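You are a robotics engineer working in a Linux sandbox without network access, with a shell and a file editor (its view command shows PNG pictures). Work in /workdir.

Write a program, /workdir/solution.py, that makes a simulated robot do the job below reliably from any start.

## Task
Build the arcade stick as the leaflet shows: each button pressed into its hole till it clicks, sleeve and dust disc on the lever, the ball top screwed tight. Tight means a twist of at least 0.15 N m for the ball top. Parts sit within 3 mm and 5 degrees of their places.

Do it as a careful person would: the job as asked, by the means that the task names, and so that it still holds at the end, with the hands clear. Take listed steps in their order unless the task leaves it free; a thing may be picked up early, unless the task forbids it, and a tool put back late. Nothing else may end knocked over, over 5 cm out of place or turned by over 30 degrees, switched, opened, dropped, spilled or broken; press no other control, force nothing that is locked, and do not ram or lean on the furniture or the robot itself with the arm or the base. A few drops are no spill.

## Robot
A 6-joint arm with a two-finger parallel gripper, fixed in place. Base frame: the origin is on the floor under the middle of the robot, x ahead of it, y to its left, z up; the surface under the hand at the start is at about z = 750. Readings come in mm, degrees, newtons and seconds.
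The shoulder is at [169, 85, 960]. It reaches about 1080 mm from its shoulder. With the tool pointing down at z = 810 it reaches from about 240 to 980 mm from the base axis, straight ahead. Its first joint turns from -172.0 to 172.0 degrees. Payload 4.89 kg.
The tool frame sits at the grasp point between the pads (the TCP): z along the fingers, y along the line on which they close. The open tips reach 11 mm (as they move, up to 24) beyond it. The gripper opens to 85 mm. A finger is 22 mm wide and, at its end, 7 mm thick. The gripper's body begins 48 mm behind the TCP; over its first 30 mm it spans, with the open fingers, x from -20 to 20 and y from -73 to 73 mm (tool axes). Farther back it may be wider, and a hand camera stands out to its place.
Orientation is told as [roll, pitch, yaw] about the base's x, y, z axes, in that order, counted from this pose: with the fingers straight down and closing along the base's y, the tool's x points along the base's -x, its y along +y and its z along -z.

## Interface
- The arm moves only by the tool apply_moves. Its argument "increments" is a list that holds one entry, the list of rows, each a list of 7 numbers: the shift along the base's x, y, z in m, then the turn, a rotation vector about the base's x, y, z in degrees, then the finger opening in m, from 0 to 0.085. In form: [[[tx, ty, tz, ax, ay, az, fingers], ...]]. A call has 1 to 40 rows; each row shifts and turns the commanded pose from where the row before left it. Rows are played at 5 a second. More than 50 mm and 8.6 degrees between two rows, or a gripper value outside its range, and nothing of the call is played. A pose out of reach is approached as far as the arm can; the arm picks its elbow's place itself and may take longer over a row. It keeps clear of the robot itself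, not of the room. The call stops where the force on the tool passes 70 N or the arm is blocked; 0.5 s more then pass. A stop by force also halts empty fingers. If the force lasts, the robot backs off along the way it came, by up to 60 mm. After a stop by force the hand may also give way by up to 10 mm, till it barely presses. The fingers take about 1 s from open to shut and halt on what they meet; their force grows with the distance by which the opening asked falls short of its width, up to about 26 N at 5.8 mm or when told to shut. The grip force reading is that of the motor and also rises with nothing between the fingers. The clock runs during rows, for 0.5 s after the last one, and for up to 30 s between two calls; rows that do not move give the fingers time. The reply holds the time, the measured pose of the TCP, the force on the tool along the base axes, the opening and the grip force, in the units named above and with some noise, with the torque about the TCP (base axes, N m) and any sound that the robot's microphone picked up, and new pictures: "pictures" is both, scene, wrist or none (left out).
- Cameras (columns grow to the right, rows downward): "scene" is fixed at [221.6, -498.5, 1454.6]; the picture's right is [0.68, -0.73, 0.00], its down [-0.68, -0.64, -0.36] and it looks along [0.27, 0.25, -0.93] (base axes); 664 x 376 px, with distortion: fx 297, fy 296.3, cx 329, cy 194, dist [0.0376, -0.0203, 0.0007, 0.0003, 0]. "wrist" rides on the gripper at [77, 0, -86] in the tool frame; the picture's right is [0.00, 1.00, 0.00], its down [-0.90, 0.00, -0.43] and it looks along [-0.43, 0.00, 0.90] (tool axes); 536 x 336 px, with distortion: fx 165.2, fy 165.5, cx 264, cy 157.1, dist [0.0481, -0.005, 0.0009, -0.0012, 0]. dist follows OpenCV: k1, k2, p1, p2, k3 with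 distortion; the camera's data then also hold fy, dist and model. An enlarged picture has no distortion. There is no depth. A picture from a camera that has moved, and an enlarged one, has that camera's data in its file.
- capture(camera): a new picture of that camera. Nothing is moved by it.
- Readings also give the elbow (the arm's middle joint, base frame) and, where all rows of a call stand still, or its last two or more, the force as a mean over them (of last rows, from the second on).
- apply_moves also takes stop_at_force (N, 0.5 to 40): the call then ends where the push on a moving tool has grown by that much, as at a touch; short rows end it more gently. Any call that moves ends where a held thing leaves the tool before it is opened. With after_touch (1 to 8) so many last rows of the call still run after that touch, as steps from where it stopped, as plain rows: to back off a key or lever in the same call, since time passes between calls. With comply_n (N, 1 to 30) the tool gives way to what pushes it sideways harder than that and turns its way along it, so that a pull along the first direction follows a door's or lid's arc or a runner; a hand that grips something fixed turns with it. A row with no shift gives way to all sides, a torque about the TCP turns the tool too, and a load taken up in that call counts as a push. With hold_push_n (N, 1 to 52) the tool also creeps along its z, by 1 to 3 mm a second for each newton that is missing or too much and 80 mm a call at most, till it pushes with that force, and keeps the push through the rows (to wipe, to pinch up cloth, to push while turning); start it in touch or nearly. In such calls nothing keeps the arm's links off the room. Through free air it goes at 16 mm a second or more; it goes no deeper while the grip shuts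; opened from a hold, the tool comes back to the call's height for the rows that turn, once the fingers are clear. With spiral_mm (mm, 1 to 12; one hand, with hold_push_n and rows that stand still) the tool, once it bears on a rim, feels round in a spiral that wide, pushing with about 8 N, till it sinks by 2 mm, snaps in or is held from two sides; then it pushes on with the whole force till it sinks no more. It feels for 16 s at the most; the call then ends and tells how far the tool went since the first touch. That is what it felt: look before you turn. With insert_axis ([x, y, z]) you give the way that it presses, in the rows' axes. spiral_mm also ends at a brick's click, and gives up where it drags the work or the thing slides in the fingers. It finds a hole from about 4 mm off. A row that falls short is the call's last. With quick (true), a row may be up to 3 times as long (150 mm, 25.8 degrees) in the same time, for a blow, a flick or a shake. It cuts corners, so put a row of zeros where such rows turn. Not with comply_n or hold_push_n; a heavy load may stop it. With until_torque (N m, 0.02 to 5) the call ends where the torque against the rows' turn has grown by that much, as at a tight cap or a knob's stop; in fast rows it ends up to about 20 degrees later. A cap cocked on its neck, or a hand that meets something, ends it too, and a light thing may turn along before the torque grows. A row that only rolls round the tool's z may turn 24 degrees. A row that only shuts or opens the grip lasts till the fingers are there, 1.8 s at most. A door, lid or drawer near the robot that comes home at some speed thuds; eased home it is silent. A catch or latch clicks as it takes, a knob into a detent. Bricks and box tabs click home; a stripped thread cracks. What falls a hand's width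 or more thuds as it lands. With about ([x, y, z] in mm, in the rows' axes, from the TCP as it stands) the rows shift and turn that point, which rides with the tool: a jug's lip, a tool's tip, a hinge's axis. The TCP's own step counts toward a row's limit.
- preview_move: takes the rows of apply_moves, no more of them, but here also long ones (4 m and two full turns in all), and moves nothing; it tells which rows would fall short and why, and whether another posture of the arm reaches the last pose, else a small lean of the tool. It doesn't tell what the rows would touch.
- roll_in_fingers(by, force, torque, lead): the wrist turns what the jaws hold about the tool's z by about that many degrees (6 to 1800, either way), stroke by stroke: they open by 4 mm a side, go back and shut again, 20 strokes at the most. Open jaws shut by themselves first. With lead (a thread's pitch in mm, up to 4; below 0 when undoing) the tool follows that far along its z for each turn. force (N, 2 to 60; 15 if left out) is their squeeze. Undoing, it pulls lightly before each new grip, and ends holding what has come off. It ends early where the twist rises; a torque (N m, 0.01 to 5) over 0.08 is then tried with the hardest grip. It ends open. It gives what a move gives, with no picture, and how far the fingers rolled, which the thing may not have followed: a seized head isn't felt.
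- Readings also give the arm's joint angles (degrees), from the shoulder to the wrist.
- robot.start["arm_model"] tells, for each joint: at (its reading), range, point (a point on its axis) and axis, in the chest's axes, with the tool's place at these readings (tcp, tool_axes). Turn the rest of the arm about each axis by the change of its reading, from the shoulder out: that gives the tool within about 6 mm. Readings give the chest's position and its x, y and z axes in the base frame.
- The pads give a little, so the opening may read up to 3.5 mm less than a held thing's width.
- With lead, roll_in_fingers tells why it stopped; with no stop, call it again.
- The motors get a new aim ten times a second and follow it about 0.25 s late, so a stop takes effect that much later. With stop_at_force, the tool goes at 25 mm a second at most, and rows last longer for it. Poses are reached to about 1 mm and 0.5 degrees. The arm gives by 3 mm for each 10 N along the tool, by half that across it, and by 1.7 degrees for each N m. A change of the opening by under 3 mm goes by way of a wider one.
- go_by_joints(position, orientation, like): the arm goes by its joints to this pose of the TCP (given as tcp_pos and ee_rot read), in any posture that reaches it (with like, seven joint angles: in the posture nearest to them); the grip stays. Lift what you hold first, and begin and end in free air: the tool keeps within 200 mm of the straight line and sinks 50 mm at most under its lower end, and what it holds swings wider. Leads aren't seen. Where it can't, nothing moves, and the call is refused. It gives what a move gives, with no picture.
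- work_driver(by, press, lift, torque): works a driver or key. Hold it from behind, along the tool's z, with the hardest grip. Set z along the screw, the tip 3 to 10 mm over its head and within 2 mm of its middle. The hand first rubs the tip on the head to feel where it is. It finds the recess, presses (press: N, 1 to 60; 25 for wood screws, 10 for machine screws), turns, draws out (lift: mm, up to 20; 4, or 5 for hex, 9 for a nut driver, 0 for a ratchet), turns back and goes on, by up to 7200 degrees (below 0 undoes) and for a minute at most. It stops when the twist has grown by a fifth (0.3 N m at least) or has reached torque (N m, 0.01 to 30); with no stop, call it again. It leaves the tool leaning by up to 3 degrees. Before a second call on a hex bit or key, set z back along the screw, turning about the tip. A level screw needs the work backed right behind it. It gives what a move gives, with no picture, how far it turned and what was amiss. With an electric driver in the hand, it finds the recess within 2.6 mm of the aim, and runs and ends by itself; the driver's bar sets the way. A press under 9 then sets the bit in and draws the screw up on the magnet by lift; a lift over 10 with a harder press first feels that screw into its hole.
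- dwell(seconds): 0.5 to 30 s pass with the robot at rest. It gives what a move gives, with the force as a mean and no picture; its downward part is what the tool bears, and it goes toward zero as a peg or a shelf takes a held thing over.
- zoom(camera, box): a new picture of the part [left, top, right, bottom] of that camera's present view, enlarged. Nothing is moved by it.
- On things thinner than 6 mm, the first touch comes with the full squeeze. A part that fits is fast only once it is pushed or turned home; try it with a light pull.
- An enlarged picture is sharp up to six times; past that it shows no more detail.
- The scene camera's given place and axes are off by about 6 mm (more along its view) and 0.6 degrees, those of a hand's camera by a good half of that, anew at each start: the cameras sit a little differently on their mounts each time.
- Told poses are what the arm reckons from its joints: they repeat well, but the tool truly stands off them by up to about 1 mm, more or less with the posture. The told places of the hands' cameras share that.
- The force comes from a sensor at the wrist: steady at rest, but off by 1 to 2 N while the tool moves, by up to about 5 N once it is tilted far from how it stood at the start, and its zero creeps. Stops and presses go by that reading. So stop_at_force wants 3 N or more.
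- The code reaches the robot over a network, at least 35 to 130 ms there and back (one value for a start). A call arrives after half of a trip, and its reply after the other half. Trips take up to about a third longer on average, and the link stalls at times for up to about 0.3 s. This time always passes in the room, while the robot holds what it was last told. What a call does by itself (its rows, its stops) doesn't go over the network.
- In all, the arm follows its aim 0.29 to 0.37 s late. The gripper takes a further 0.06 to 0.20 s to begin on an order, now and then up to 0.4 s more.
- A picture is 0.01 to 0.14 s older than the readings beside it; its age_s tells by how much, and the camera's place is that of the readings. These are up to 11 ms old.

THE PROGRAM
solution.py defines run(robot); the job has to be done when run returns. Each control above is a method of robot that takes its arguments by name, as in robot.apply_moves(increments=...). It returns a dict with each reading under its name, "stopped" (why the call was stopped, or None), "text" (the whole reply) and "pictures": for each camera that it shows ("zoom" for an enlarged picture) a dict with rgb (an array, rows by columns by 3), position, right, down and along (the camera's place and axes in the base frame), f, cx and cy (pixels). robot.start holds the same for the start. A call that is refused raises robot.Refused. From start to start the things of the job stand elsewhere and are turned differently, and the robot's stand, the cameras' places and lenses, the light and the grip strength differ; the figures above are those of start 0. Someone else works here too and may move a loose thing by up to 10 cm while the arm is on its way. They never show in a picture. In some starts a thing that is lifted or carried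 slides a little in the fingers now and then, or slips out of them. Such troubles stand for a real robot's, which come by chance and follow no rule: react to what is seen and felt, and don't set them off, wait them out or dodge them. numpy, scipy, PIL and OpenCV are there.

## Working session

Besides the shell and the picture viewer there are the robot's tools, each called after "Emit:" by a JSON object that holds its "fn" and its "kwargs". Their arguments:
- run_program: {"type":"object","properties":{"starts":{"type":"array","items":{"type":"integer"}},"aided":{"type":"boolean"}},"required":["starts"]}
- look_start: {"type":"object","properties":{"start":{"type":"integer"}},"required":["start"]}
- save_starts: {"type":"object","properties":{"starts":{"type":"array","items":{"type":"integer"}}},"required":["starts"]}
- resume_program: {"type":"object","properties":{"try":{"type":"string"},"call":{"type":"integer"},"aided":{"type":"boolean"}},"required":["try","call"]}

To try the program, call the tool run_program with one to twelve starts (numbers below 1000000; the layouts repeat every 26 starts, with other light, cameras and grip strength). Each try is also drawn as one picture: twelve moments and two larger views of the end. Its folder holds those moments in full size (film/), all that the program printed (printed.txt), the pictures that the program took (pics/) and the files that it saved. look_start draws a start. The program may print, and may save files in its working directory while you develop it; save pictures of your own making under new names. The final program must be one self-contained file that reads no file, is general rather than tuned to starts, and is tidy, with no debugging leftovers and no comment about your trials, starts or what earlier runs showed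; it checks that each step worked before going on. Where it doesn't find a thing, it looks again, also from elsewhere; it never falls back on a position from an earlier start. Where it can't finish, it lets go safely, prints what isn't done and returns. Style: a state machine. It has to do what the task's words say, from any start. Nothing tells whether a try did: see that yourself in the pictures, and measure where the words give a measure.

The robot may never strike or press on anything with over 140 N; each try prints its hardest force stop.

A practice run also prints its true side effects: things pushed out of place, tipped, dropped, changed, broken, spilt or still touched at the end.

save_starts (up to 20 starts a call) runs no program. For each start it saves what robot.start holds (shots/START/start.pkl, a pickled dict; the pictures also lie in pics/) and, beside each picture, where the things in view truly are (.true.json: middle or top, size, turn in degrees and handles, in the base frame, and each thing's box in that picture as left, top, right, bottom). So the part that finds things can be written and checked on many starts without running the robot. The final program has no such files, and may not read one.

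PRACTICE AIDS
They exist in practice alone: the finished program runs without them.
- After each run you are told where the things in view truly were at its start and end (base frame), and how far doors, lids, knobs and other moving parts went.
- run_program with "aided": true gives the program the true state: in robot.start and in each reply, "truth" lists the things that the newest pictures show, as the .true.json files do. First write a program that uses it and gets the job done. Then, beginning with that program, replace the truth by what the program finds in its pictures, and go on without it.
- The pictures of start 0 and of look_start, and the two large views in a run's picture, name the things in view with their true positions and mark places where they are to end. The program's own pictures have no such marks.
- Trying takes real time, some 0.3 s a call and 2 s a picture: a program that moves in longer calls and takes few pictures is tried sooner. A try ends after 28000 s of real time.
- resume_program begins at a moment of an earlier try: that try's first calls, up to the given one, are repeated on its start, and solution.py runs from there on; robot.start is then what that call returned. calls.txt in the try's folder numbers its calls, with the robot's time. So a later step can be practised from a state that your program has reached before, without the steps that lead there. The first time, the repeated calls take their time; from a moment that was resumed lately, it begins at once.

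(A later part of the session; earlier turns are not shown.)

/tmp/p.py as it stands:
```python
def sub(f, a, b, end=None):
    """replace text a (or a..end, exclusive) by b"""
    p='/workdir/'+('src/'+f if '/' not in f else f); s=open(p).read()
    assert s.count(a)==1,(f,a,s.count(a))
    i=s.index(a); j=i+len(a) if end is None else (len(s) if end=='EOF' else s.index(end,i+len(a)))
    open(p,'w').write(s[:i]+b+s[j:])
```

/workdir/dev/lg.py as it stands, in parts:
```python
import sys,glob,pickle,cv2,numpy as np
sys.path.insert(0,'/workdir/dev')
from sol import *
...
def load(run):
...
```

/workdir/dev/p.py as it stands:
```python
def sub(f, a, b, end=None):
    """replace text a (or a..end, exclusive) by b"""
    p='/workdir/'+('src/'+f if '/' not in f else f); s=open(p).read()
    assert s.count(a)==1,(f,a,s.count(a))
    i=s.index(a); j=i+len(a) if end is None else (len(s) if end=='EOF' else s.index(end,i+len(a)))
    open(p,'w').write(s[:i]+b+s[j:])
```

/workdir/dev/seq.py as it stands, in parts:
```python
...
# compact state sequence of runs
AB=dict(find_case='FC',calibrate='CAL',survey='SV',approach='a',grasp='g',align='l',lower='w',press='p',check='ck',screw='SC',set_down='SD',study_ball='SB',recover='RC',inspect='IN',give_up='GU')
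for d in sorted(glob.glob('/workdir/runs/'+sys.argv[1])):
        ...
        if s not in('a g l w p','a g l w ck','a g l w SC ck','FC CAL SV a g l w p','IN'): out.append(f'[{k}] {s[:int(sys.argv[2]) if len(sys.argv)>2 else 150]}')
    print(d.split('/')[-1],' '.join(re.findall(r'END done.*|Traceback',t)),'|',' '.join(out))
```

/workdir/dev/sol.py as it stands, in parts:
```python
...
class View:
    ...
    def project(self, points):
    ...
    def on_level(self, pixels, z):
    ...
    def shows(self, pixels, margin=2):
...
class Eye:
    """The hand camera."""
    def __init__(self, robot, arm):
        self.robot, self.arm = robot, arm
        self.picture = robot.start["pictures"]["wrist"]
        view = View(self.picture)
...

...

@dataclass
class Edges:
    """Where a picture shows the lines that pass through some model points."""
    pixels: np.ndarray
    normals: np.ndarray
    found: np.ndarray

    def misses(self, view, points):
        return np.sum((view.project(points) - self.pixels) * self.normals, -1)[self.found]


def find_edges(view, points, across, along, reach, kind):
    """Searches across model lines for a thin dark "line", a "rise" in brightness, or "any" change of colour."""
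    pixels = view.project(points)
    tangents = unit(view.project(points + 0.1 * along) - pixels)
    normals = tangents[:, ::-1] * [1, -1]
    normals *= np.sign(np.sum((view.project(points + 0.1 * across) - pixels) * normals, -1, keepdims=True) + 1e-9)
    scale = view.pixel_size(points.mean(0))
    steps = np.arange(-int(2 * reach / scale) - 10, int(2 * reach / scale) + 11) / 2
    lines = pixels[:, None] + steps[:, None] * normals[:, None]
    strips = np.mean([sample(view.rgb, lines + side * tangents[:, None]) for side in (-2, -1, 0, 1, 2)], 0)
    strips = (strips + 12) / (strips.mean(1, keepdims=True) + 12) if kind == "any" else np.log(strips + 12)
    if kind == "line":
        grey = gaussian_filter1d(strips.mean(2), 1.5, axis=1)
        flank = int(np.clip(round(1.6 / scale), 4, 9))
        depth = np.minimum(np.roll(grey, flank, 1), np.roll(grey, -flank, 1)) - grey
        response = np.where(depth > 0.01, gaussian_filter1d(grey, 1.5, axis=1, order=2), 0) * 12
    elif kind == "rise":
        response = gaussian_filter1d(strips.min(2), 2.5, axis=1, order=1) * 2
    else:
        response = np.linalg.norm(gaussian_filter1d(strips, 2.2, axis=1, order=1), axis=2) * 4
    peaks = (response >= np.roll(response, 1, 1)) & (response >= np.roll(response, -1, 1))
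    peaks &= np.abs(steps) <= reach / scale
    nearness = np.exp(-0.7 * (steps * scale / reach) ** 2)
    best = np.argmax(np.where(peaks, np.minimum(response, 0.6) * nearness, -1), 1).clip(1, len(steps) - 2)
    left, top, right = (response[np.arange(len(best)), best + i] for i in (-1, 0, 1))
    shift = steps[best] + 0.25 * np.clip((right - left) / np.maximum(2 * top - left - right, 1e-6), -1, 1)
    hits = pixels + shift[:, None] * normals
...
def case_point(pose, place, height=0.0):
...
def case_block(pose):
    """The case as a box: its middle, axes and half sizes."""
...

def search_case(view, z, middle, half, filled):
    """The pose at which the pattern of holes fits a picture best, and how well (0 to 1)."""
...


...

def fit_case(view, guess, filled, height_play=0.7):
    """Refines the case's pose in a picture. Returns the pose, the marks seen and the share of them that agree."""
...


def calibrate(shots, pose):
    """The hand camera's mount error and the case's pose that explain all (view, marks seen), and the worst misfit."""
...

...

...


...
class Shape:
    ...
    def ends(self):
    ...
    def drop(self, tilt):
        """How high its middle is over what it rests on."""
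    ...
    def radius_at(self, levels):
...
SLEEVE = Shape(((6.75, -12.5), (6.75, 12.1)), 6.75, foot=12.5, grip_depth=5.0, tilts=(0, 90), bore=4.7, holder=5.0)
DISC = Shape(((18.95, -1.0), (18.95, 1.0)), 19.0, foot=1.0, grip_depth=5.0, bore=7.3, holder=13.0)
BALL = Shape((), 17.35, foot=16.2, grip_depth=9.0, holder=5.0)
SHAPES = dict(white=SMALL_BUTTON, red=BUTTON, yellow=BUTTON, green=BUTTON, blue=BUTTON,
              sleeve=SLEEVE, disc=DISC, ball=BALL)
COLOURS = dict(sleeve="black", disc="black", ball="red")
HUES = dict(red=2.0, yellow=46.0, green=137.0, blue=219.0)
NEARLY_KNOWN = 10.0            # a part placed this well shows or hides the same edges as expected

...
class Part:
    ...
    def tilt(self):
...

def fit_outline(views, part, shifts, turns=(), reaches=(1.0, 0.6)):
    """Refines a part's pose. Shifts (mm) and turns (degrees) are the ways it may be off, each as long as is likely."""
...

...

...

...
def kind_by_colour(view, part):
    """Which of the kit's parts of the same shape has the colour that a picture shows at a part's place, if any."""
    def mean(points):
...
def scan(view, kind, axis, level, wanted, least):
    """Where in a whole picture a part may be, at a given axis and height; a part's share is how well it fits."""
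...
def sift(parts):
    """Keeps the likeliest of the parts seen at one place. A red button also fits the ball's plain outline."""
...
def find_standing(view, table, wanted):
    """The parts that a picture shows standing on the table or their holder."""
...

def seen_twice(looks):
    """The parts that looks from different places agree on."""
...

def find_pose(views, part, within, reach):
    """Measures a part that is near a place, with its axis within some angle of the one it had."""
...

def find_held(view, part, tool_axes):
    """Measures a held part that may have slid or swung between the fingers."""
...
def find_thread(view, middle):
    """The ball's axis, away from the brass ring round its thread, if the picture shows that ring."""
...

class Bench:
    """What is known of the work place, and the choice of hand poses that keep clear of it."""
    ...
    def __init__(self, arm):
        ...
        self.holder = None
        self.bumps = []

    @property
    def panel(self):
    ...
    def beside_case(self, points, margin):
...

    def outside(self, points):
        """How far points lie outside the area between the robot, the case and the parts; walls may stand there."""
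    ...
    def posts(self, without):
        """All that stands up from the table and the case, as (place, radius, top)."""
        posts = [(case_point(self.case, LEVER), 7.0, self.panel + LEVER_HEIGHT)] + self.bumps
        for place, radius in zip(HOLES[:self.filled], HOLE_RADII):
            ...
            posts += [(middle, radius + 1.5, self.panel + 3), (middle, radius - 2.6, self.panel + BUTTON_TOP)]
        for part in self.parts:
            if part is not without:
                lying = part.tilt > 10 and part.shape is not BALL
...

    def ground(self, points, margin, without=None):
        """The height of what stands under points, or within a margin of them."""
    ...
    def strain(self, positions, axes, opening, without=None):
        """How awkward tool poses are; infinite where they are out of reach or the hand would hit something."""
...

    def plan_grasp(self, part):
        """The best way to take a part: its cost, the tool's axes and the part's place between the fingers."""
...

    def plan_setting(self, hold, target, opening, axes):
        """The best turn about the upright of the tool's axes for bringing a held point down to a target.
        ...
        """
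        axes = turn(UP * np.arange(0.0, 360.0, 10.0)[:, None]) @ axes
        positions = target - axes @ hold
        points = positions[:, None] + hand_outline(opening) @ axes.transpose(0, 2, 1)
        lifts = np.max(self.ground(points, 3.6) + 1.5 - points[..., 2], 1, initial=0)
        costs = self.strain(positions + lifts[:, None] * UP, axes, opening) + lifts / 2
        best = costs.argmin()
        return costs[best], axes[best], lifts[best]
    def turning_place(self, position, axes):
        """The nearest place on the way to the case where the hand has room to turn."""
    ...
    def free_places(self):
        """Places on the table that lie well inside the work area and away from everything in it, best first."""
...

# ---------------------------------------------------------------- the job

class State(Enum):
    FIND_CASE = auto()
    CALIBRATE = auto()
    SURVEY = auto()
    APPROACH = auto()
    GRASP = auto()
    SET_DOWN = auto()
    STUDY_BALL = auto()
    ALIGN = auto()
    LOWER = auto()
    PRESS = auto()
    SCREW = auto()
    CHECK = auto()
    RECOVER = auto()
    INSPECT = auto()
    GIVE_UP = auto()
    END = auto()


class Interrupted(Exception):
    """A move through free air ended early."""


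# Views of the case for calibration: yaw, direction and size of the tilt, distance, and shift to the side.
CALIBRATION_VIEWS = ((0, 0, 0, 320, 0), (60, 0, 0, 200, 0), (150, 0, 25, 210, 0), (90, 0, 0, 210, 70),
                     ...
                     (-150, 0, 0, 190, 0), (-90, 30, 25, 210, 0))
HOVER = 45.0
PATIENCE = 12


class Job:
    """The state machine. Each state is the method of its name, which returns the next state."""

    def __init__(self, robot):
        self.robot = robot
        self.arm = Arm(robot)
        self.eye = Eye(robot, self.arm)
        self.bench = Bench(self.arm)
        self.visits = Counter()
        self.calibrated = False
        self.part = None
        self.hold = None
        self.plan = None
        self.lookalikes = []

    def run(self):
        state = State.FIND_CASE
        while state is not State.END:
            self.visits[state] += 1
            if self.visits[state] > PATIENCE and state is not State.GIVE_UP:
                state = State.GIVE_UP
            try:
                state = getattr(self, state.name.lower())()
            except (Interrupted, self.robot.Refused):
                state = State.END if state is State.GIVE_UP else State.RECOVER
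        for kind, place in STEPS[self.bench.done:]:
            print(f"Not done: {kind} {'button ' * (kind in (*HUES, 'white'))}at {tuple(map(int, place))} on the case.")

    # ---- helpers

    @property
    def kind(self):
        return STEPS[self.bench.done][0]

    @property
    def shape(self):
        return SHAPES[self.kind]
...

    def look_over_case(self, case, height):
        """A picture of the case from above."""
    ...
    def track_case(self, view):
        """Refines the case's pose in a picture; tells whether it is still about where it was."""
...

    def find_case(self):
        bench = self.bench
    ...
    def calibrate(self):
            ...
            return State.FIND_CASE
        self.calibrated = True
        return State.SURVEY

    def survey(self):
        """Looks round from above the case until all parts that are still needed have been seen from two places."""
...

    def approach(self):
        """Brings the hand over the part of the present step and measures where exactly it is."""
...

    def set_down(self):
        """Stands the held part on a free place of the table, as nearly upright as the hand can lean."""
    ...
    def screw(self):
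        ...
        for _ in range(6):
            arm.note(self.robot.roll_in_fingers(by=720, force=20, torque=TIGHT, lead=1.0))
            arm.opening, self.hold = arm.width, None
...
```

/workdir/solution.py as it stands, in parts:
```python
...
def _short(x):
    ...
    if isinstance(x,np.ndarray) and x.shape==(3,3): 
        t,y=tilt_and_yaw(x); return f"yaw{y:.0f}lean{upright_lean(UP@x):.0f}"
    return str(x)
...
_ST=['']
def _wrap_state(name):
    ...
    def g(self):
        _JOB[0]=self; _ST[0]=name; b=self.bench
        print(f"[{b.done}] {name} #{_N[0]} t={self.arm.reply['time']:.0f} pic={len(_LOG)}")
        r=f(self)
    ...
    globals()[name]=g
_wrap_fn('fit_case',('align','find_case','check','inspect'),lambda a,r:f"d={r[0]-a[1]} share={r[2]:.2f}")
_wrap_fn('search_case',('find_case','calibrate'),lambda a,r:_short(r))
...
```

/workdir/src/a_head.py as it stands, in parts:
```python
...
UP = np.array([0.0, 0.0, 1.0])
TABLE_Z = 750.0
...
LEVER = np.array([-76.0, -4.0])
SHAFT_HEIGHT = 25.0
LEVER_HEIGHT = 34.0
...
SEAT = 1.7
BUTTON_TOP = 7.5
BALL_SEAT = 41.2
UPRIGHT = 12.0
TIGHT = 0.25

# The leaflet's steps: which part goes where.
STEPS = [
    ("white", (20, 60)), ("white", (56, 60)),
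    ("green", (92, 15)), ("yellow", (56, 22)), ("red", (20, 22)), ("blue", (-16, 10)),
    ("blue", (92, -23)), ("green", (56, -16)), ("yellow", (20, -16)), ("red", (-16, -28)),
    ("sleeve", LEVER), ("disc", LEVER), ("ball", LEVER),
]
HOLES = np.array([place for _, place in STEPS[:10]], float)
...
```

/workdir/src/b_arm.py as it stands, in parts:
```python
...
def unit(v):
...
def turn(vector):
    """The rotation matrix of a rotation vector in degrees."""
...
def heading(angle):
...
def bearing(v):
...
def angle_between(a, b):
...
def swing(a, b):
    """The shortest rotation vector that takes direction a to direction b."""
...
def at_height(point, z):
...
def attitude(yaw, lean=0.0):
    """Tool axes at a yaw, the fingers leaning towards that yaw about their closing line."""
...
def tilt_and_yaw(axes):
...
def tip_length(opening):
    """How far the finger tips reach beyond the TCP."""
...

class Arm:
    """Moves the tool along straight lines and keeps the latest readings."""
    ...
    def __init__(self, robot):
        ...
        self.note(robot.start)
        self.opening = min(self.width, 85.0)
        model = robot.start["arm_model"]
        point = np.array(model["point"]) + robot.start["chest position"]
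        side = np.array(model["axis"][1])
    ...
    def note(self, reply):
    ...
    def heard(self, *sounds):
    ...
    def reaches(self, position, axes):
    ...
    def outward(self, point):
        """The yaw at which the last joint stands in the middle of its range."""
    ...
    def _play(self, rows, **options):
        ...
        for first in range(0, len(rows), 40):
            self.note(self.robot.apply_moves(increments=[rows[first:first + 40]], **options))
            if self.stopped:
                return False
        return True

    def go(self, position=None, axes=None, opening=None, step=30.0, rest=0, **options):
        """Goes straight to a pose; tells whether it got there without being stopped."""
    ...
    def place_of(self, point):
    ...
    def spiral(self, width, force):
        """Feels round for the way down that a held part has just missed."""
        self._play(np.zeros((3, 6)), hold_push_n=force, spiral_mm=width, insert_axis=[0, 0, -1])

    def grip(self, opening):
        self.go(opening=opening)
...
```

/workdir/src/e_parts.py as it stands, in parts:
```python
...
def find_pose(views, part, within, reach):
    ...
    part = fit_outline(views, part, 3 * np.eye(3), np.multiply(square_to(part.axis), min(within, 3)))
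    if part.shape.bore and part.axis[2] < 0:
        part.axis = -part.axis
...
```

```bash
cd /workdir && cat > /tmp/q.py <<'EOF'
import sys; sys.path.insert(0,'/workdir/dev')
from p import sub
F='f_plan.py'
sub(F,'''

@dataclass
class Hold:''','''
@dataclass
class Grasp:
    """A way to take a part. A rough one is good only for moving it out of a tight place."""
    part: Part
    cost: float = np.inf
    axes: np.ndarray = None
    point: np.ndarray = None   # the part's middle in tool axes
    width: float = 0.0
    rough: bool = False

    @property
    def position(self):
        return self.part.middle - self.axes @ self.point


@dataclass
class Hold:
    """A held part's middle and axis in tool axes, and the tool's lean for setting it down, if it has to be."""
    point: np.ndarray
    axis: np.ndarray
    lean: float = None


def upright_lean(axis):
    """The lean of the tool at which an axis, given in tool axes, points up."""
    return np.degrees(np.arctan2(-axis[..., 0], -axis[..., 2]))


def grip_level(part):
    """Where along its axis a part is gripped: a fallen one by the end that the fingers can get at."""
    if part.shape is SLEEVE and part.tilt > 45:
        return 6.0
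    return 9 - part.shape.foot if part.tilt > 125 and part.kind in BUTTONS else 0.0


''','class Bench:')
sub(F,'''        self.bumps = []
''','''        self.bumps = []
        self.tried = []
''')
sub(F,'''    def outside(self''','''    def floor(self, point):
        return self.table if self.beside_case(point, 0) else self.panel

    def seat(self, step):
        """Where the middle of a step's part has to end."""
        kind, place = STEPS[step]
        return case_point(self.case, place, dict(sleeve=SLEEVE.foot, disc=DISC.foot, ball=BALL_SEAT).get(kind, SEAT))

    def accounted_for(self, part):
        """Whether what looks like a part is a button that is already in, or a part that is known."""
        return (any(np.linalg.norm(part.middle - self.seat(step)) < 6 for step in range(self.filled))
                or any(np.linalg.norm(part.centre - other.centre) < 15 for other in self.parts))

    def outside(self''')
sub(F,'''        posts = [(case_point(self.case, LEVER), 7.0,''','''        lever = SLEEVE.radius if self.done > len(HOLES) else SLEEVE.bore
        posts = [(case_point(self.case, LEVER), lever,''')
sub(F,'''        for part in self.parts:
            if part is not without:''','''        return posts + [(part.centre, part.spread, part.middle[2] + part.shape.rise(part.tilt))
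                        for part in self.parts if part is not without]

''','    def ground(')
sub(F,'''    def plan_grasp(self''','''    def _improve(self, best, axes, costs, level, offsets, depths, width, rough=False):
        """The better of a grasp and some others, with the gripped level at offsets and depths from the finger tips."""
        part = best.part
        for tried in self.tried:
            costs = costs + 8 * np.exp(10 * (np.sum(axes * tried, (1, 2)) - 3))
        for price, offset, depth in ((0, offsets, 1.0), (2, offsets, 0.6), (4, 6.5, 0.7), (4, -6.5, 0.7), (6, offsets, 0.2)):
            if costs.min() + price < best.cost:
                points = np.zeros((len(axes), 3)) - level * part.axis @ axes
                points[:, 0] += offset
                points[:, 2] += tip_length(width) - depth * depths
                positions = part.middle - np.einsum("nij,nj->ni", axes, points)
                total = costs + price + self.strain(positions, axes, width + GAP, part)
                i = total.argmin()
                if total[i] < best.cost:
                    best = Grasp(part, total[i], axes[i], points[i], width, rough)
        return best

    def plan_grasp(self, part):
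        """The best way to take a part so that it can then be stood upright, or as nearly so as the hand can lean."""
        shape, level = part.shape, grip_level(part)
        yaws = bearing(part.axis) + np.arange(0.0, 360.0, 6.0)
        leans = (0,) if shape is BALL and part.tilt < UPRIGHT else self.LEANS
        axes = np.array([attitude(yaw, lean) for lean in leans for yaw in yaws])
        askew = np.degrees(np.arcsin(np.abs(part.axis @ axes)[:, 1])) / (12 if shape is BALL else 3)
        axes, askew = axes[askew < 4], askew[askew < 4]
        now, later = upright_lean(UP @ axes), upright_lean(part.axis @ axes)
        feasible = self.limited(later)
        costs = (now / 15) ** 2 + np.abs(later - feasible) / 3 + askew ** 2
        slant_now, slant_later = np.sin(np.radians([now, feasible]))
        best = self._improve(Grasp(part), axes, costs, level, 4.75 * (slant_now + slant_later),
                             shape.grip_depth * (1 - 0.3 * np.abs(slant_now)), 2 * shape.radius_at(level))
        if 45 < part.tilt < 135 and shape is not BALL:
            axes = np.array([attitude(yaw) for yaw in yaws])
            best = self._improve(best, axes, np.full(len(axes), 45.0), shape.ends.mean(), 0.0, 6.0, 2 * part.spread - 4, True)
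        return best

    def limited(self, lean):
        return np.clip(lean, min(self.LEANS), max(self.LEANS))

''','    def plan_setting(')
sub(F,'''        axes = turn(UP * np.arange(0.0, 360.0, 10.0)[:, None]) @ axes
''','''        turns = np.arange(-180.0, 180.0, 10.0)
        axes = turn(UP * turns[:, None]) @ axes
''')
sub(F,"axes, opening) + lifts / 2\n","axes, opening) + lifts / 2 + np.abs(turns) / 200\n")
sub('a_head.py','UPRIGHT = 12.0\n','UPRIGHT = 12.0\nGAP = 12.0\n')
sub('e_parts.py','NEARLY_KNOWN = 10.0','BUTTONS = ("white", *HUES)\nNEARLY_KNOWN = 10.0')
sub('e_parts.py','def seen_twice(','''def find_leads(view, kind, floor, wanted):
    """Where a picture may show a part that has come to rest on a floor, in any way that it can."""
    shape = SHAPES[kind]
    rests = [(turn(tilt * heading(yaw)) @ UP, shape.drop(tilt)) for tilt in shape.tilts
             for yaw in (np.arange(0.0, 360.0, 15.0) if 0 < tilt < 180 else [0.0])]
    least = 0.3 if COLOURS.get(kind, kind) in HUES else 0.4
    return [part for axis, height in rests + [(UP, 5.0)] * (kind in BUTTONS)
            for part in scan(view, kind, axis, floor + height, wanted, least) if kind_by_colour(view, part) == kind]


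def seen_twice(''')
B='b_arm.py'
sub(B,'class Arm:','''class Interrupted(Exception):
    """A move through free air ended early, or what the fingers held has shifted or gone."""


class Arm:''')
sub(B,"        self.opening = min(self.width, 85.0)\n","        self.opening = min(self.width, 85.0)\n        self.clamped = 0.0\n")
sub(B,'''            if self.stopped:
                return False
        return True

    def go(''','''            if self.width < self.clamped - 2.5:
                self.clamped = 0.0
                raise Interrupted
            if self.stopped:
                return False
        return True

    def go(''')
sub(B,'    def grip(self, opening):','''    def clamp(self):
        """Shuts the fingers, and from now on watches that they stay as wide."""
        self.go(opening=0)
        self.clamped = self.width

    def release(self, opening):
        self.clamped = 0.0
        self.go(opening=opening)

    def roll(self, by, torque):
        """Turns what is between the fingers along its thread."""
        self.note(self.robot.roll_in_fingers(by=by, force=20, torque=torque, lead=np.sign(by) * THREAD_PITCH))
        self.opening, self.clamped = self.width, 0.0
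''','EOF')
sub('a_head.py','TIGHT = 0.25\n','TIGHT = 0.25\nTHREAD_PITCH = 1.0\n')
EOF
python3 /tmp/q.py
python3 - <<'EOF'
old=open('/workdir/src/g_job.py').read()
def between(a,b): i=old.index(a); return old[i:old.index(b,i)]
new='''

# ---------------------------------------------------------------- the job

class State(Enum):
    FIND_CASE = auto()
    CALIBRATE = auto()
    SURVEY = auto()
    SEARCH = auto()
    APPROACH = auto()
    GRASP = auto()
    SET_DOWN = auto()
    STUDY_BALL = auto()
    ALIGN = auto()
    LOWER = auto()
    PRESS = auto()
    SCREW = auto()
    UNSCREW = auto()
    CHECK = auto()
    RECOVER = auto()
    INSPECT = auto()
    GIVE_UP = auto()
    END = auto()


'''+between('# Views of the case for calibration','HOVER =')+'''HOVER = 45.0
PATIENCE = dict.fromkeys(State, 14) | {State.SURVEY: 2, State.APPROACH: 30}


class Job:
    """The state machine. Each state is the method of its name, which returns the next state."""

    def __init__(self, robot):
        self.robot = robot
        self.arm = Arm(robot)
        self.eye = Eye(robot, self.arm)
        self.bench = Bench(self.arm)
        self.visits = Counter()
        self.calibrated = False
        self.plan = None           # how the present step's part is to be taken
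        self.hold = None           # how it is held
        self.setting = None        # the tool's axes for fitting it, and how far over its seat it is let go
        self.left_at = None        # where it was last, while it is neither held nor known to be anywhere
        self.thread_known = False
        self.tight = False

    def run(self):
        state = State.FIND_CASE
        while state is not State.END:
            self.visits[state] += 1
            if self.visits[state] > PATIENCE[state]:
                state = State.GIVE_UP
            try:
                state = getattr(self, state.name.lower())()
            except (Interrupted, self.robot.Refused):
                state = State.END if state is State.GIVE_UP else State.RECOVER
        for step in range(self.bench.done, len(STEPS)):
            print(f"Not done: {describe(step)}.")

    # ---- helpers

    @property
    def kind(self):
        return STEPS[self.bench.done][0]

    @property
    def shape(self):
        return SHAPES[self.kind]

    @property
    def seat(self):
        return self.bench.seat(self.bench.done)

    def resume(self):
        if self.hold:
            return State.ALIGN if self.hold.lean is None else State.SET_DOWN
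        if not self.calibrated:
            return State.CALIBRATE
        if not self.bench.area:
            return State.SURVEY
        if self.bench.done == len(STEPS):
            return State.INSPECT
        return State.APPROACH if self.left_at is None else State.CHECK

    def advance(self):
        self.bench.done += 1
        self.bench.bumps, self.bench.tried, self.left_at = [], [], None
        self.visits.clear()
        return self.resume()

    def move(self, position=None, axes=None, wary=False, **options):
        if not self.arm.go(position, axes, **options, **({"stop_at_force": 8.0} if wary else {})):
            raise Interrupted

    def rise(self, height):
        if self.arm.position[2] < height - 2:
            self.move(at_height(self.arm.position, height), step=15)

    def travel(self, position, axes, opening=None):
        """Goes over everything to a pose. The hand turns only where it has room, and feels its way in strange places."""
        arm, bench = self.arm, self.bench
        near = np.linalg.norm((position - arm.position)[:2]) < 12
        turning = Rotation.from_matrix(axes @ arm.axes.T).magnitude() > np.radians(10)
        strange = bool(bench.area) and bench.outside(position) > 25
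        if turning or not near:
            self.rise(bench.carry_height)
            above = at_height(position, max(position[2], bench.carry_height))
            if turning:
                inside = bench.turning_place(arm.position, arm.axes)
                if np.linalg.norm(inside - arm.position) > 5:
                    self.move(inside, opening=opening)
                self.move(bench.turning_place(above, axes), axes, opening=opening)
            if above[2] > position[2] + 5:
                self.move(above, axes, strange, opening=opening)
        self.move(position, axes, strange or position[2] < bench.carry_height - 5, opening=opening, step=20, rest=2)

    def look(self, target, height):
        view = self.eye.look(target, height)
        view.blocks.append(case_block(self.bench.case))
        return view

'''+between('    def look_over_case(','    def survey(').replace('''        self.calibrated = True
        return State.SURVEY''','''        self.calibrated = True
        return self.resume()''')+'''    def round_trip(self, shift):
        """Looks in all directions from above the case; yields the pictures taken at each stand."""
        bench = self.bench
        hub = at_height(bench.case, bench.table + 280) + shift
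        for yaw in self.arm.outward(bench.case) + np.array([0, -50, 50, 100, -100, -150, 150]):
            for side in (-45, 45):
                self.travel(hub + side * heading(yaw + 90), attitude(yaw, 18), opening=85)
                yield [self.look(at_height(hub + far * heading(yaw), bench.table), 290) for far in (100, 330)]

    def on_table(self, places, doubt):
        return self.bench.beside_case(places, 5 - doubt)

    def on_panel(self, places, doubt):
        return ~self.bench.beside_case(places, 10 + doubt)

    def survey(self):
        """Looks round until all parts that are still needed have been seen from two places."""
        bench, looks = self.bench, []
        needed = Counter(kind for kind, _ in STEPS[bench.done:])
        for views in self.round_trip(-50 * bool(bench.area) * heading(self.arm.outward(bench.case))):
            looks.append(sift([part for view in views for part in find_standing(view, bench.table, self.on_table)]))
            bench.parts = seen_twice(looks)
            if not needed - Counter(part.kind for part in bench.parts):
                break
        bench.area += [part.middle for part in bench.parts]
        if bench.holder is None:
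            bench.holder = next((part.middle for part in bench.parts if part.kind == "disc"), None)
        return State.APPROACH if bench.area else State.FIND_CASE

    def lookouts(self):
        """Pictures for a search: first of where the part was last, from several sides, then of everything."""
        arm, bench = self.arm, self.bench
        if self.left_at is not None:
            place = at_height(self.left_at, bench.floor(self.left_at))
            for yaw, height in zip(arm.outward(place) + np.array([0, 110, -110]), (230, 330, 330)):
                axes = attitude(yaw)
                stand = bench.turning_place(self.eye.stand(place, axes, 300), axes)
                if arm.reaches(stand, axes):
                    self.travel(stand, axes, opening=85)
                    yield self.look(place, height)
        for views in self.round_trip(45 * heading(137.0 * self.visits[State.SEARCH])):
            yield from views

    def search(self):
        """Looks for the present step's part, however and wherever it has come to rest."""
        bench, dismissed = self.bench, []
        self.thread_known = False
        for view in self.lookouts():
            leads = (find_leads(view, self.kind, bench.table, self.on_table)
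                     + find_leads(view, self.kind, bench.panel, self.on_panel))
            if self.kind not in BUTTONS and view.shows(view.project(self.seat), 30):
                leads.append(Part(self.kind, self.seat + 10 * UP, UP, 0.5))
            leads = [lead for lead in leads if not bench.accounted_for(lead)
                     and sum(np.linalg.norm(lead.centre - place) < 20 for place in dismissed) < 2]
            for lead in sift(leads)[:3]:
                part = self.study(lead)
                if part:
                    return self.judge(part)
                dismissed.append(lead.centre)
        self.left_at = None
        return State.SURVEY

    def study(self, lead):
        """Looks closely at a lead from two places; gives the part if it really is one."""
        arm, bench = self.arm, self.bench
        views = [self.look(lead.centre, 100)]
        part = find_pose(views, lead, 180, 20)
        if part.share < 0.45:
            return None
        asides = [arm.position + side * arm.axes[:, 1] for side in (-90, 90)]
        self.move(min(asides, key=lambda place: bench.outside(place) + 999 * ~arm.reaches(place, arm.axes)), rest=2)
        views.append(self.look(part.centre, 100))
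        part = find_pose(views, part, 180, 25)
        if part.share < 0.6 or not bench.table - 3 < part.centre[2] < bench.panel + 65 or bench.accounted_for(part):
            return None
        return replace(part, axis=UP) if part.tilt < 6 else part

    def judge(self, part):
        """Decides what to do with the present step's part, now that it has been seen."""
        off = part.middle - self.seat
        if np.linalg.norm(off[:2]) < 2 and part.tilt < 8:
            seated = abs(off[2]) < 2
            if self.kind in BUTTONS and off[2] < 14:
                return self.advance() if seated and self.visits[State.PRESS] else State.PRESS
            if seated and (self.shape is not BALL or self.tight):
                return self.advance()
        self.bench.parts.append(part)
        self.left_at = None
        return State.APPROACH

    # ---- taking a part

    def approach(self):
        """Brings the hand over the part of the present step and measures where exactly it is."""
        bench = self.bench
        plans = [bench.plan_grasp(part) for part in bench.parts if part.kind == self.kind]
        if not plans:
            return State.SEARCH
        plan = min(plans, key=lambda plan: plan.cost - (bench.floor(plan.part.middle) - bench.table))
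        part = None
        if plan.axes is None:
            bench.bumps = []
        else:
            self.travel(plan.position + HOVER * UP, plan.axes, plan.width + GAP)
            part = self.measure(plan.part)
        bench.parts.remove(plan.part)
        if part is None:
            self.left_at = plan.part.centre
            return State.SEARCH
        bench.parts.append(part)
        turned = angle_between(part.axis, plan.part.axis) > (UPRIGHT if part.shape is BALL else 5)
        if turned or np.linalg.norm(part.middle - plan.part.middle) > 5:
            return State.APPROACH
        self.plan = replace(plan, part=part)
        return State.GRASP

    def measure(self, earlier):
        """Measures a part from near by, if it is still there: what it rests on, and how it lies."""
        shape, view = earlier.shape, self.look(earlier.centre, 90)
        part = find_pose([view], earlier, 15 * (earlier.tilt > 1), 25)
        if part.share < 0.55:
            return None
        part = fit_outline([view], part, 8 * np.eye(3))
        floor = self.bench.floor(part.middle) + shape.drop(part.tilt)
        level = min((floor, floor + shape.holder), key=lambda z: abs(z - part.middle[2]))
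        if abs(level - part.middle[2]) < 4:
            part.middle = view.on_level(view.project(part.middle), level)
            part = fit_outline([view], part, np.diag([5, 5, 0.3]))
        if shape is BALL:
            axis = find_thread(view, part.middle)
            part.axis = part.axis if axis is None else axis
            self.thread_known |= axis is not None or (level > floor and not self.visits[State.SEARCH])
        return part

    def grasp(self):
        arm, bench, plan = self.arm, self.bench, self.plan
        part, position = plan.part, plan.position
        self.move(position + 28 * UP, plan.axes, wary=True, step=10)
        arm.centre(plan.point, part.middle, 0.5)
        flat = part.middle[2] - bench.floor(part.middle) < 2.5
        if arm.feel(position[2] - 3.5 * flat, force=4.0, step=2.0 if flat else 4.0) and arm.position[2] > position[2] + 2:
            self.note_bump()
            self.rise(position[2] + HOVER)
            return State.APPROACH
        point = (part.middle - arm.position) @ arm.axes
        arm.clamp()
        if not (arm.width > 10 if plan.rough else abs(arm.width - plan.width) < 3):
            arm.release(plan.width + GAP)
            self.rise(position[2] + HOVER)
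            return State.APPROACH
        bench.parts.remove(part)
        self.hold = Hold(point * [1, plan.rough, 1], part.axis @ arm.axes)
        if plan.rough:
            self.hold.lean = 0.0
        elif part.tilt > UPRIGHT or (part.shape is BALL and not self.thread_known):
            self.hold.lean = bench.limited(upright_lean(self.hold.axis))
        if part.shape is BALL and np.linalg.norm(part.middle - self.seat) < 13:
            return State.UNSCREW
        self.rise(bench.carry_height)
        return self.resume()

    def note_bump(self):
        """Remembers that a finger met something unseen on its way down."""
        arm = self.arm
        side = np.sign(np.cross(arm.axes[:, 1], UP) @ arm.reply["wrist_torque"])
        tip = arm.place_of([0, side * (arm.width / 2 + 6), tip_length(arm.width)])
        self.bench.bumps.append((tip, 3.0, tip[2] + 2))
        self.bench.tried.append(arm.axes)

    def set_down(self):
        """Puts the held part on a free place of the table, with the tool at the lean chosen for that."""
        arm, bench, hold, shape = self.arm, self.bench, self.hold, self.shape
        leaning, opening = attitude(tilt_and_yaw(arm.axes)[1], hold.lean or 0.0), arm.width + GAP
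        places = bench.free_places()[:12:3] + shape.drop(angle_between(leaning @ hold.axis, UP)) * UP
        plans = [(*bench.plan_setting(hold.point, place, opening, leaning), place) for place in places]
        _, axes, _, place = min(plans, key=lambda plan: plan[0])
        position = place - axes @ hold.point
        self.travel(at_height(position, bench.carry_height), axes)
        if not arm.feel(position[2] + 12, force=4.0, step=5.0):
            arm.feel(position[2] - 5, force=3.0, step=1.5)
        if arm.position[2] > position[2] + 6:
            bench.bumps.append((place, 15.0, arm.position[2] - position[2] + bench.table))
        part = Part(self.kind, at_height(arm.place_of(hold.point), place[2]), arm.axes @ hold.axis)
        self.let_go(opening)
        self.rise(arm.position[2] + HOVER)
        self.thread_known = False
        if part.tilt > 25 and shape is not BALL:
            return State.SEARCH
        bench.parts.append(replace(part, middle=at_height(part.middle, bench.table + shape.foot), axis=UP))
        self.left_at = None
        return State.STUDY_BALL if shape is BALL else State.APPROACH

    def study_ball(self):
        """Looks at the ball from low down on all sides for its thread; if that shows nowhere, it stands on it."""
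        arm, bench, ball = self.arm, self.bench, self.bench.parts[-1]
        for yaw in np.arange(-150.0, 151.0, 60.0):
            axes = attitude(arm.outward(ball.middle) + yaw, 25)
            positions = ball.middle - axes @ [0, 0, 45] + np.arange(0.0, 60.0, 10.0)[:, None] * UP
            costs = bench.strain(positions, np.tile(axes, (len(positions), 1, 1)), 85, ball) + np.arange(len(positions))
            if costs.min() > 20:
                continue
            self.travel(positions[costs.argmin()], axes, opening=85)
            bench.parts.remove(ball)
            self.left_at, ball = ball.middle, self.measure(ball)
            if ball is None:
                return State.SEARCH
            bench.parts.append(ball)
            self.left_at = None
            if ball.tilt > 1:
                break
        self.thread_known = True
        return State.APPROACH

    # ---- fitting a part

    def let_go(self, opening):
        self.left_at, self.hold = self.arm.place_of(self.hold.point), None
        self.arm.release(opening)

    def put_aside(self, lean=None):
        """Has the held part set down, to be taken afresh."""
        self.hold.lean = self.bench.limited(upright_lean(self.hold.axis)) if lean is None else lean
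        return State.SET_DOWN

    def align(self):
        """Brings the held part over its place and measures both the case and the part."""
        arm, bench, hold = self.arm, self.bench, self.hold
        upright = turn(swing(arm.axes @ hold.axis, UP)) @ arm.axes
        cost, axes, lift = bench.plan_setting(hold.point, self.seat, arm.width + GAP - 3, upright)
        if np.isinf(cost):
            return self.put_aside()
        planned = self.seat
        self.travel(at_height(planned - axes @ hold.point, bench.carry_height), axes)
        if not self.track_case(self.look(planned + 15 * unit(axes[:, 0] * [1, 1, 0]), 130)):
            return State.FIND_CASE
        expected = Part(self.kind, arm.place_of(hold.point), arm.axes @ hold.axis)
        part = find_held(self.look(expected.middle, 60), expected, arm.axes)
        if part.share < 0.5:
            return self.put_aside()
        hold.point = (part.middle - arm.position) @ arm.axes
        if angle_between(part.axis, expected.axis) > 2.5:
            hold.axis = part.axis @ arm.axes
            return State.ALIGN
        if np.linalg.norm(self.seat - planned) > 10 or np.linalg.norm(part.middle - expected.middle) > 3:
            return State.ALIGN
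        self.setting = (axes, lift)
        return State.LOWER

    def lower(self):
        """Lowers the part into its hole or onto the lever, and lets go of it there."""
        arm, bench, shape = self.arm, self.bench, self.shape
        axes, lift = self.setting
        seated = self.seat - axes @ self.hold.point
        rim = {SLEEVE: SHAFT_HEIGHT, DISC: SHAFT_HEIGHT, BALL: LEVER_HEIGHT}.get(shape, 0)
        mouth = seated[2] + bench.panel + rim + shape.foot - self.seat[2]
        bottom = seated[2] + max(lift, 1.5)
        entered = max(mouth - (2.3 if shape is BALL else 4), bottom + 1)
        self.move(at_height(seated, mouth + (13 if shape.bore else 4)), axes, wary=True, step=12, rest=1)
        arm.centre(self.hold.point, self.seat)
        arm.feel(bottom, force=9.0, step=2.0)
        if arm.position[2] > entered:
            arm.spiral(3.0, 8.0)
        if arm.position[2] > entered:
            self.rise(bench.carry_height)
            if self.visits[State.LOWER] % 2:
                return State.ALIGN
            return self.put_aside(min(bench.LEANS) if shape is BALL else None)
        if shape is BALL:
            return State.SCREW
        self.let_go(arm.width + GAP - 3)
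        self.rise(mouth + 20)
        return State.PRESS if self.kind in BUTTONS else State.CHECK

    def press(self):
        """Presses the button home with the shut fingers."""
        arm, bench = self.arm, self.bench
        tip = UP * tip_length(0)
        top = at_height(self.seat, bench.panel + BUTTON_TOP)
        axes = bench.plan_setting(tip, top + 2 * UP, 0, attitude(tilt_and_yaw(arm.axes)[1]))[1]
        self.travel(top + tip + 28 * UP, axes, opening=0)
        clicked = False
        for force in (5.0, 12.0, 20.0):
            touched = arm.feel(top[2] + tip[2] - 2 - 0.4 * force, force=force, step=2.0)
            clicked = arm.heard("snap", "click")
            if clicked or not touched:
                break
            self.move(arm.position + 5 * UP)
        self.rise(bench.carry_height)
        return self.advance() if clicked else State.CHECK

    def screw(self):
        arm = self.arm
        self.left_at, self.hold = self.seat, None
        for _ in range(6):
            arm.roll(720, TIGHT)
            if arm.stopped:
                break
        self.tight = "torque asked" in (arm.stopped or "")
        arm.release(2 * BALL.radius + GAP)
        self.rise(self.bench.carry_height + 20)
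        return State.CHECK

    def unscrew(self):
        """Takes the ball off the lever, however far it has gone on."""
        arm, self.tight = self.arm, False
        for _ in range(6):
            arm.roll(-720, 2 * TIGHT)
            if abs(arm.width - 2 * BALL.radius) < 3:
                arm.clamp()
                self.move(arm.position + 12 * UP, wary=True, step=2.0)
                self.rise(self.bench.carry_height)
                return self.put_aside(0.0)
        self.let_go(2 * BALL.radius + GAP)
        return State.CHECK

    def check(self):
        """Looks whether the part is in its place."""
        arm, bench = self.arm, self.bench
        axes = attitude(tilt_and_yaw(arm.axes)[1])
        stand = at_height(self.seat, bench.carry_height + 20)
        self.travel(stand, axes if arm.reaches(stand, axes) else attitude(arm.outward(stand)), opening=85)
        if not self.track_case(self.look(self.seat + 15 * arm.axes[:, 0], 150)):
            return State.FIND_CASE
        view = self.look(self.seat, 70)
        part = fit_outline([view], Part(self.kind, self.seat, UP), np.diag([0.7, 0.7, 4.0]), reaches=(3.0, 1.5, 0.7))
        if part.share > 0.55 and np.linalg.norm(part.middle - self.seat) < 2 and kind_by_colour(view, part) == self.kind:
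            return self.judge(part)
        return State.SEARCH

    # ---- ends

    def recover(self):
        """Gets the hand clear after an interruption, and sees whether it still holds its part."""
        arm = self.arm
        slipped = self.hold and not arm.clamped
        if not slipped:
            self.bench.tried.append(arm.axes)
        self.move(arm.position + 20 * UP, step=8, rest=10)
        if not slipped:
            return State.FIND_CASE
        if arm.width > 8:
            arm.clamp()
            return self.put_aside(upright_lean(UP @ arm.axes))
        self.let_go(20)
        return State.CHECK

    def inspect(self):
        """Takes the hand away and looks the finished stick over."""
        view = self.look_over_case(self.bench.case, 230)
        self.track_case(view)
        for step, (kind, _) in enumerate(STEPS):
            if not SHAPES[kind].bore and kind_by_colour(view, Part(kind, self.bench.seat(step), UP)) != kind:
                print(f"Not seen in the last look: {describe(step)}.")
        return State.END

    def give_up(self):
        if self.hold:
            self.set_down()
        self.rise(TABLE_Z + 200)
        return State.END


def describe(step):
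    kind, place = STEPS[step]
    name = dict(sleeve="lever sleeve", disc="dust disc", ball="ball top").get(kind, f"{kind} button")
    return f"step {step + 1}, the {name} at {place[0]:.0f}, {place[1]:.0f} mm on the case"


def run(robot):
    Job(robot).run()
'''
open('/workdir/src/g_job.py','w').write(new)
EOF
cat > dev/trace.py <<'EOF'


# ======== development tracing (not part of the final program)
import pickle as _pickle
np.set_printoptions(precision=1, suppress=True, linewidth=220)
_LOG=[]; _N=[0]; _JOB=[None]; _ST=['']
_DROP=@DROP@   # chance of a deliberate drop per step: buttons, lever parts
def _short(x):
    if isinstance(x,Part): return f"{x.kind}{x.middle.round(1)}t{x.tilt:.0f}b{bearing(x.axis):.0f}s{x.share:.2f}"
    if isinstance(x,Grasp): return f"grasp(c{x.cost:.1f} {_short(x.axes)} {x.point} w{x.width:.0f}{' ROUGH'*x.rough})"
    if isinstance(x,(list,tuple)): return '['+', '.join(_short(y) for y in x)+']'
    if isinstance(x,float): return f"{x:.2f}"
    if isinstance(x,np.ndarray) and x.shape==(3,3):
        t,y=tilt_and_yaw(x); return f"yaw{y:.0f}lean{upright_lean(UP@x):.0f}"
    return str(x)
class _Proxy:
    def __init__(s,r):
        s._r=r; s.start=r.start; s.Refused=r.Refused
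        s.rng=np.random.default_rng(int(r.start['pictures']['wrist']['rgb'].sum())); s.plan={}
    def _drop(s,k):
        j=_JOB[0]
        if not(j and j.hold and _ST[0]=='align' and j.arm.clamped and j.arm.position[2]>j.bench.carry_height-3): return
        d=j.bench.done
        if d not in s.plan:
            far=np.linalg.norm((j.arm.position-j.seat)[:2])
            s.plan[d]=s.rng.uniform(0,far) if s.rng.random()<_DROP[d>9] else None
        if s.plan[d] is None: return
        rows=k['increments'][0]
        for i,row in enumerate(rows):
            s.plan[d]-=1000*np.hypot(row[0],row[1])
            if s.plan[d]<0:
                s.plan[d]=None
                k['increments']=[[r[:6]+[(j.arm.width+25)/1000] if n>=i-1 else r for n,r in enumerate(rows[:i+3])]+[[0]*6+[(j.arm.width+25)/1000]]*3+[[0]*7]*7]
                print('   FORCED DROP left the tool'); return
    def __getattr__(s,n):
        f=getattr(s._r,n)
        def g(**k):
            if n=='apply_moves' and max(_DROP): s._drop(k)
            try: r=f(**k)
            except s.Refused as e: print('   REFUSED',n,e); raise
            _N[0]+=1
            h=[l[7:] for l in r['text'].splitlines() if l.startswith('heard')]
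            if 'spiral_mm' in k: print('   SPIRAL',[l[-30:] for l in r['text'].splitlines() if 'first touch' in l])
            if r.get('stopped') or h or n=='roll_in_fingers' or 'spiral_mm' in k:
                why=str(r.get('stopped')).replace('stopped in ','').replace('the force on the tool changed by as much as was asked','TOUCH').split('; the commanded')[0]
                print(f"   #{_N[0]} {n[:4]} p={np.array(r['tcp_pos'])} w={r['grip_width']} F={np.array(r['contact_force'])} {why[:(200 if n!='apply_moves' else 50)]} {h or ''}")
            if n=='zoom':
                j=_JOB[0]; a=j.arm; p=dict(r['pictures']['zoom']); p['rgb']=cv2.imencode('.png',p['rgb'])[1]
                _LOG.append(dict(n=_N[0],pic=p,p=a.position.copy(),R=a.axes.copy(),w=a.width,state=_ST[0],done=j.bench.done,case=j.bench.case,hold=j.hold and (j.hold.point.copy(),j.hold.axis.copy()),e=j.eye.mount_error,bal=j.eye.balance,truth=r.get('truth'),parts=[(q.kind,q.middle.copy(),q.axis.copy()) for q in j.bench.parts]))
            return r
        return g
_look=Eye.look
def _look2(self,target,height):
    v=_look(self,target,height); _LOG[-1].update(blur=v.blur,target=np.array(target),height=height); return v
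Eye.look=_look2
def _wrap_state(name):
    f=getattr(Job,name)
    def g(self):
        _JOB[0]=self; _ST[0]=name; b=self.bench
        print(f"[{b.done}] {name} #{_N[0]} t={self.arm.reply['time']:.0f} pic={len(_LOG)}")
        r=f(self)
        if name=='survey': print('   ',' '.join(f"{p.kind}{p.share:.2f}" for p in b.parts))
        if name=='find_case': print('   ',b.case)
        if name=='calibrate': print('   ',self.eye.mount_error,b.case)
        if name=='approach' and r is State.GRASP: print('   ',_short(self.plan))
        if name in('grasp','align') and self.hold: print('    hold',self.hold.point,f'up-lean {upright_lean(self.hold.axis):.0f}',self.hold.lean,'w',self.arm.width,_short(self.setting) if name=='align' else '')
        if name=='set_down': print('    at',self.arm.position,_short(self.arm.axes))
        return r
    setattr(Job,name,g)
for _s in State:
    if hasattr(Job,_s.name.lower()): _wrap_state(_s.name.lower())
def _wrap_fn(name,states,fmt):
    f=globals()[name]
    def g(*a,**k):
        r=f(*a,**k)
        if _ST[0] in states: print('     ',name,fmt(a,r))
        return r
    globals()[name]=g
def _wrap_m(name,fmt):
    f=getattr(Job,name)
    def g(*a):
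        r=f(*a); print('     ',name,fmt(a,r)); return r
    setattr(Job,name,g)
_wrap_m('measure',lambda a,r:_short(r))
def _fp(a,r):
    _LOG[-1].setdefault('found',[]).append((r.kind,r.middle,r.axis,r.share,len(a[0])))
    return f"pic{len(_LOG)-1} x{len(a[0])} {_short(a[1])} -> {_short(r)}"
_wrap_fn('find_pose',('search',),_fp)
_wrap_fn('fit_case',('align','find_case','check','inspect'),lambda a,r:f"d={r[0]-a[1]} share={r[2]:.2f}")
_wrap_fn('search_case',('find_case','calibrate'),lambda a,r:_short(r))
_wrap_fn('find_held',('align',),lambda a,r:f"d={(r.middle-a[1].middle)@a[2]} turn={swing(a[1].axis,r.axis)@a[2][:,1]:.1f} share={r.share:.2f}")
_wrap_fn('fit_outline',('check',),lambda a,r:f"d={r.middle-a[1].middle} share={r.share:.2f}")
_run=run
def run(robot):
    try: _run(_Proxy(robot))
    finally:
        _pickle.dump(_LOG,open('log.pkl','wb'))
        print('END done',_JOB[0].bench.done,'calls',_N[0],'pics',len(_LOG),'t',_JOB[0].arm.reply['time'])
        print(' '*4000)
EOF
cat > dev/build.sh <<'EOF'
#!/bin/bash
cd /workdir; cat src/*.py > dev/sol.py; python3 -m pyflakes dev/sol.py 2>/dev/null
if [ "$1" = t ]; then (cat dev/sol.py; sed "s/@DROP@/(${2:-0,0})/" dev/trace.py) > solution.py; fi
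if [ "$1" = f ]; then cp dev/sol.py solution.py; fi
EOF
sed -i "s/AB=dict(/AB=dict(search='SE',unscrew='UN',/" dev/seq.py
dev/build.sh t 0.4,0.7
cat > /tmp/j.py <<'EOF'
import sys,time; sys.path.insert(0,'/workdir/dev')
from lg import *
L=load('013_start28'); b=Bench(None); b.case=L[44]['case']; b.done=3
for i in (42,43,45,46):
    v=view(L[i]); t=time.time()
    le=sift(find_leads(v,'yellow',b.table,lambda p,d:b.beside_case(p,5-d))+find_leads(v,'yellow',b.panel,lambda p,d:~b.beside_case(p,10+d)))
    print(i,round(time.time()-t,1),[(p.centre.round(),p.tilt.round(),round(p.share,2)) for p in le])
t=time.time(); p=find_pose([view(L[43]),view(L[45])],Part('yellow',np.array([243,624,775.]),UP),180,20); print(p,p.tilt,time.time()-t)
import pickle
class R: start=pickle.load(open('/workdir/shots/2/start.pkl','rb'))
b.arm=Arm(R); b.parts=[Part('red',np.array(x+[775.7]),UP) for x in([506,758],[536,449],[271,754],[730,548])]; b.area=[q.middle for q in b.parts]
for q in (p,Part('red',np.array([400,650,766.5]),unit(np.array([1,0,.08]))),Part('sleeve',np.array([400,650,756.5]),unit(np.array([1,1,.0]))),Part('disc',np.array([400,650,750.8]),UP),b.parts[0],
   Part('red',case_point(b.case,(0,-105),-33.5),unit(heading(136)+.08*UP)),Part('sleeve',case_point(b.case,(0,-88),-43.3),unit(heading(136))),Part('sleeve',case_point(b.case,(0,-95),-43.3),unit(heading(136+60))),Part('red',case_point(b.case,(-30,40),16.5),unit(heading(10)+.08*UP))):
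    t=time.time(); g=b.plan_grasp(q); print(q.kind,q.tilt.round(),round(g.cost,1),g.axes is not None and (tilt_and_yaw(g.axes)[1].round(),upright_lean(UP@g.axes).round(),upright_lean(q.axis@g.axes).round()),g.point,g.width,g.rough,round(time.time()-t,1))
EOF
python3 /tmp/j.py
```

```text
42 5.4 [(array([245., 623., 766.]), np.float64(180.0), 0.82), (array([273., 747., 766.]), np.float64(180.0), 0.64), (array([276., 566., 816.]), np.float64(0.0), 0.5)]
43 3.6 [(array([245., 623., 766.]), np.float64(180.0), 0.83), (array([273., 747., 766.]), np.float64(180.0), 0.82), (array([263., 777., 745.]), np.float64(0.0), 0.81), (array([276., 566., 816.]), np.float64(0.0), 0.45), (array([233., 651., 766.]), np.float64(85.0), 0.38)]
45 3.7 [(array([244., 624., 766.]), np.float64(180.0), 0.85), (array([274., 747., 766.]), np.float64(180.0), 0.81), (array([270., 778., 745.]), np.float64(0.0), 0.81)]
46 5.4 [(array([244., 624., 766.]), np.float64(180.0), 0.84), (array([277., 748., 766.]), np.float64(180.0), 0.8), (array([261., 773., 745.]), np.float64(0.0), 0.77), (array([287., 584., 816.]), np.float64(0.0), 0.5)]
Part(kind='yellow', middle=array([245.64, 619.41, 757.92]), axis=array([ 0.03, -0.08, -1.  ]), share=np.float64(0.3554913294797688)) 175.13418963616957 5.416385650634766
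yellow 175.0 35.9 (np.float64(114.0), np.float64(29.0), np.float64(-146.0)) [ 7.97 -0.   30.26] 29.3 False 0.1
red 85.0 6.7 (np.float64(180.0), np.float64(36.0), np.float64(-49.0)) [-0.82  0.   16.41] 33.0 False 0.0
sleeve 90.0 15.6 (np.float64(45.0), np.float64(-8.0), np.float64(82.0)) [ 8.07  0.   20.23] 13.5 False 0.0
disc 0.0 6.0 (np.float64(54.0), np.float64(-0.0), np.float64(-0.0)) [ 0.    0.   21.38] 37.9 False 0.3
red 0.0 0.4 (np.float64(54.0), np.float64(8.0), np.float64(8.0)) [ 1.32  0.   15.33] 33.0 False 0.0
red 85.0 45.0 (np.float64(46.0), np.float64(-0.0), np.float64(-0.0)) [ 0.    9.92 15.12] 41.55150913089213 True 0.1
sleeve 90.0 inf False None 0.0 False 0.1
sleeve 90.0 49.0 (np.float64(46.0), np.float64(-0.0), np.float64(-90.0)) [ 6.67  0.1  19.36] 24.060826787534257 True 0.1
red 85.0 6.9 (np.float64(-170.0), np.float64(36.0), np.float64(-49.0)) [-0.82  0.   16.41] 33.0 False 0.0
```

```bash
cd /workdir && cat > /tmp/q.py <<'EOF'
import sys; sys.path.insert(0,'/workdir/dev')
from p import sub
F='f_plan.py'; G='g_job.py'; E='e_parts.py'
sub(F,"        costs = (now / 15) ** 2 + np.abs(later - feasible) / 3 + askew ** 2\n","""        left = np.abs(later - feasible)
        costs = (now / 15) ** 2 + askew ** 2 + left / 3 + 15 * (left > max(22, part.tilt - 68))
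""")
sub(F,"axes = np.array([attitude(yaw) for yaw in yaws])","axes = np.array([attitude(yaw, lean) for lean in (0, 15, -15) for yaw in yaws])")
sub(G,"            self.hold.lean = 0.0\n        elif","            self.hold.lean = upright_lean(UP @ arm.axes)\n        elif")
sub(G,"""        self.bench.parts.append(part)
        self.left_at = None
        return State.APPROACH
""","""        if part.shape is SLEEVE and part.tilt > 75:
            part = min((part, replace(part, axis=-part.axis)), key=lambda either: self.bench.plan_grasp(either).cost)
        self.bench.parts.append(part)
        self.left_at = None
        return State.APPROACH
""")
sub(E,"if part.shape.bore and part.axis[2] < 0:","if part.shape.bore and part.tilt > 105:")
sub(E,"def find_leads(view, kind, floor, wanted):","def find_leads(view, kind, floor, wanted, holes=False):")
sub(E,"[(UP, 5.0)] * (kind in BUTTONS)","[(UP, 5.0)] * (holes and kind in BUTTONS)")
sub(G,"bench.panel, self.on_panel))","bench.panel, self.on_panel, holes=True))")
EOF
python3 /tmp/q.py; dev/build.sh t 0.4,0.7; python3 /tmp/j.py | tail -8
```

```text
red 85.0 6.7 (np.float64(180.0), np.float64(36.0), np.float64(-49.0)) [-0.82  0.   16.41] 33.0 False 0.0
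sleeve 90.0 17.4 (np.float64(-141.0), np.float64(22.0), np.float64(-68.0)) [ 0.97  0.63 23.31] 13.5 False 0.0
disc 0.0 6.0 (np.float64(54.0), np.float64(-0.0), np.float64(-0.0)) [ 0.    0.   21.38] 37.9 False 0.3
red 0.0 0.4 (np.float64(54.0), np.float64(8.0), np.float64(8.0)) [ 1.32  0.   15.33] 33.0 False 0.0
red 85.0 45.0 (np.float64(46.0), np.float64(-15.0), np.float64(-15.0)) [ 0.21  9.92 15.15] 41.55150913089213 True 0.1
sleeve 90.0 inf False None 0.0 False 0.1
sleeve 90.0 48.5 (np.float64(46.0), np.float64(-15.0), np.float64(-105.0)) [ 0.17  0.1  20.01] 24.060826787534257 True 0.1
red 85.0 6.9 (np.float64(-170.0), np.float64(36.0), np.float64(-49.0)) [-0.82  0.   16.41] 33.0 False 0.0
```

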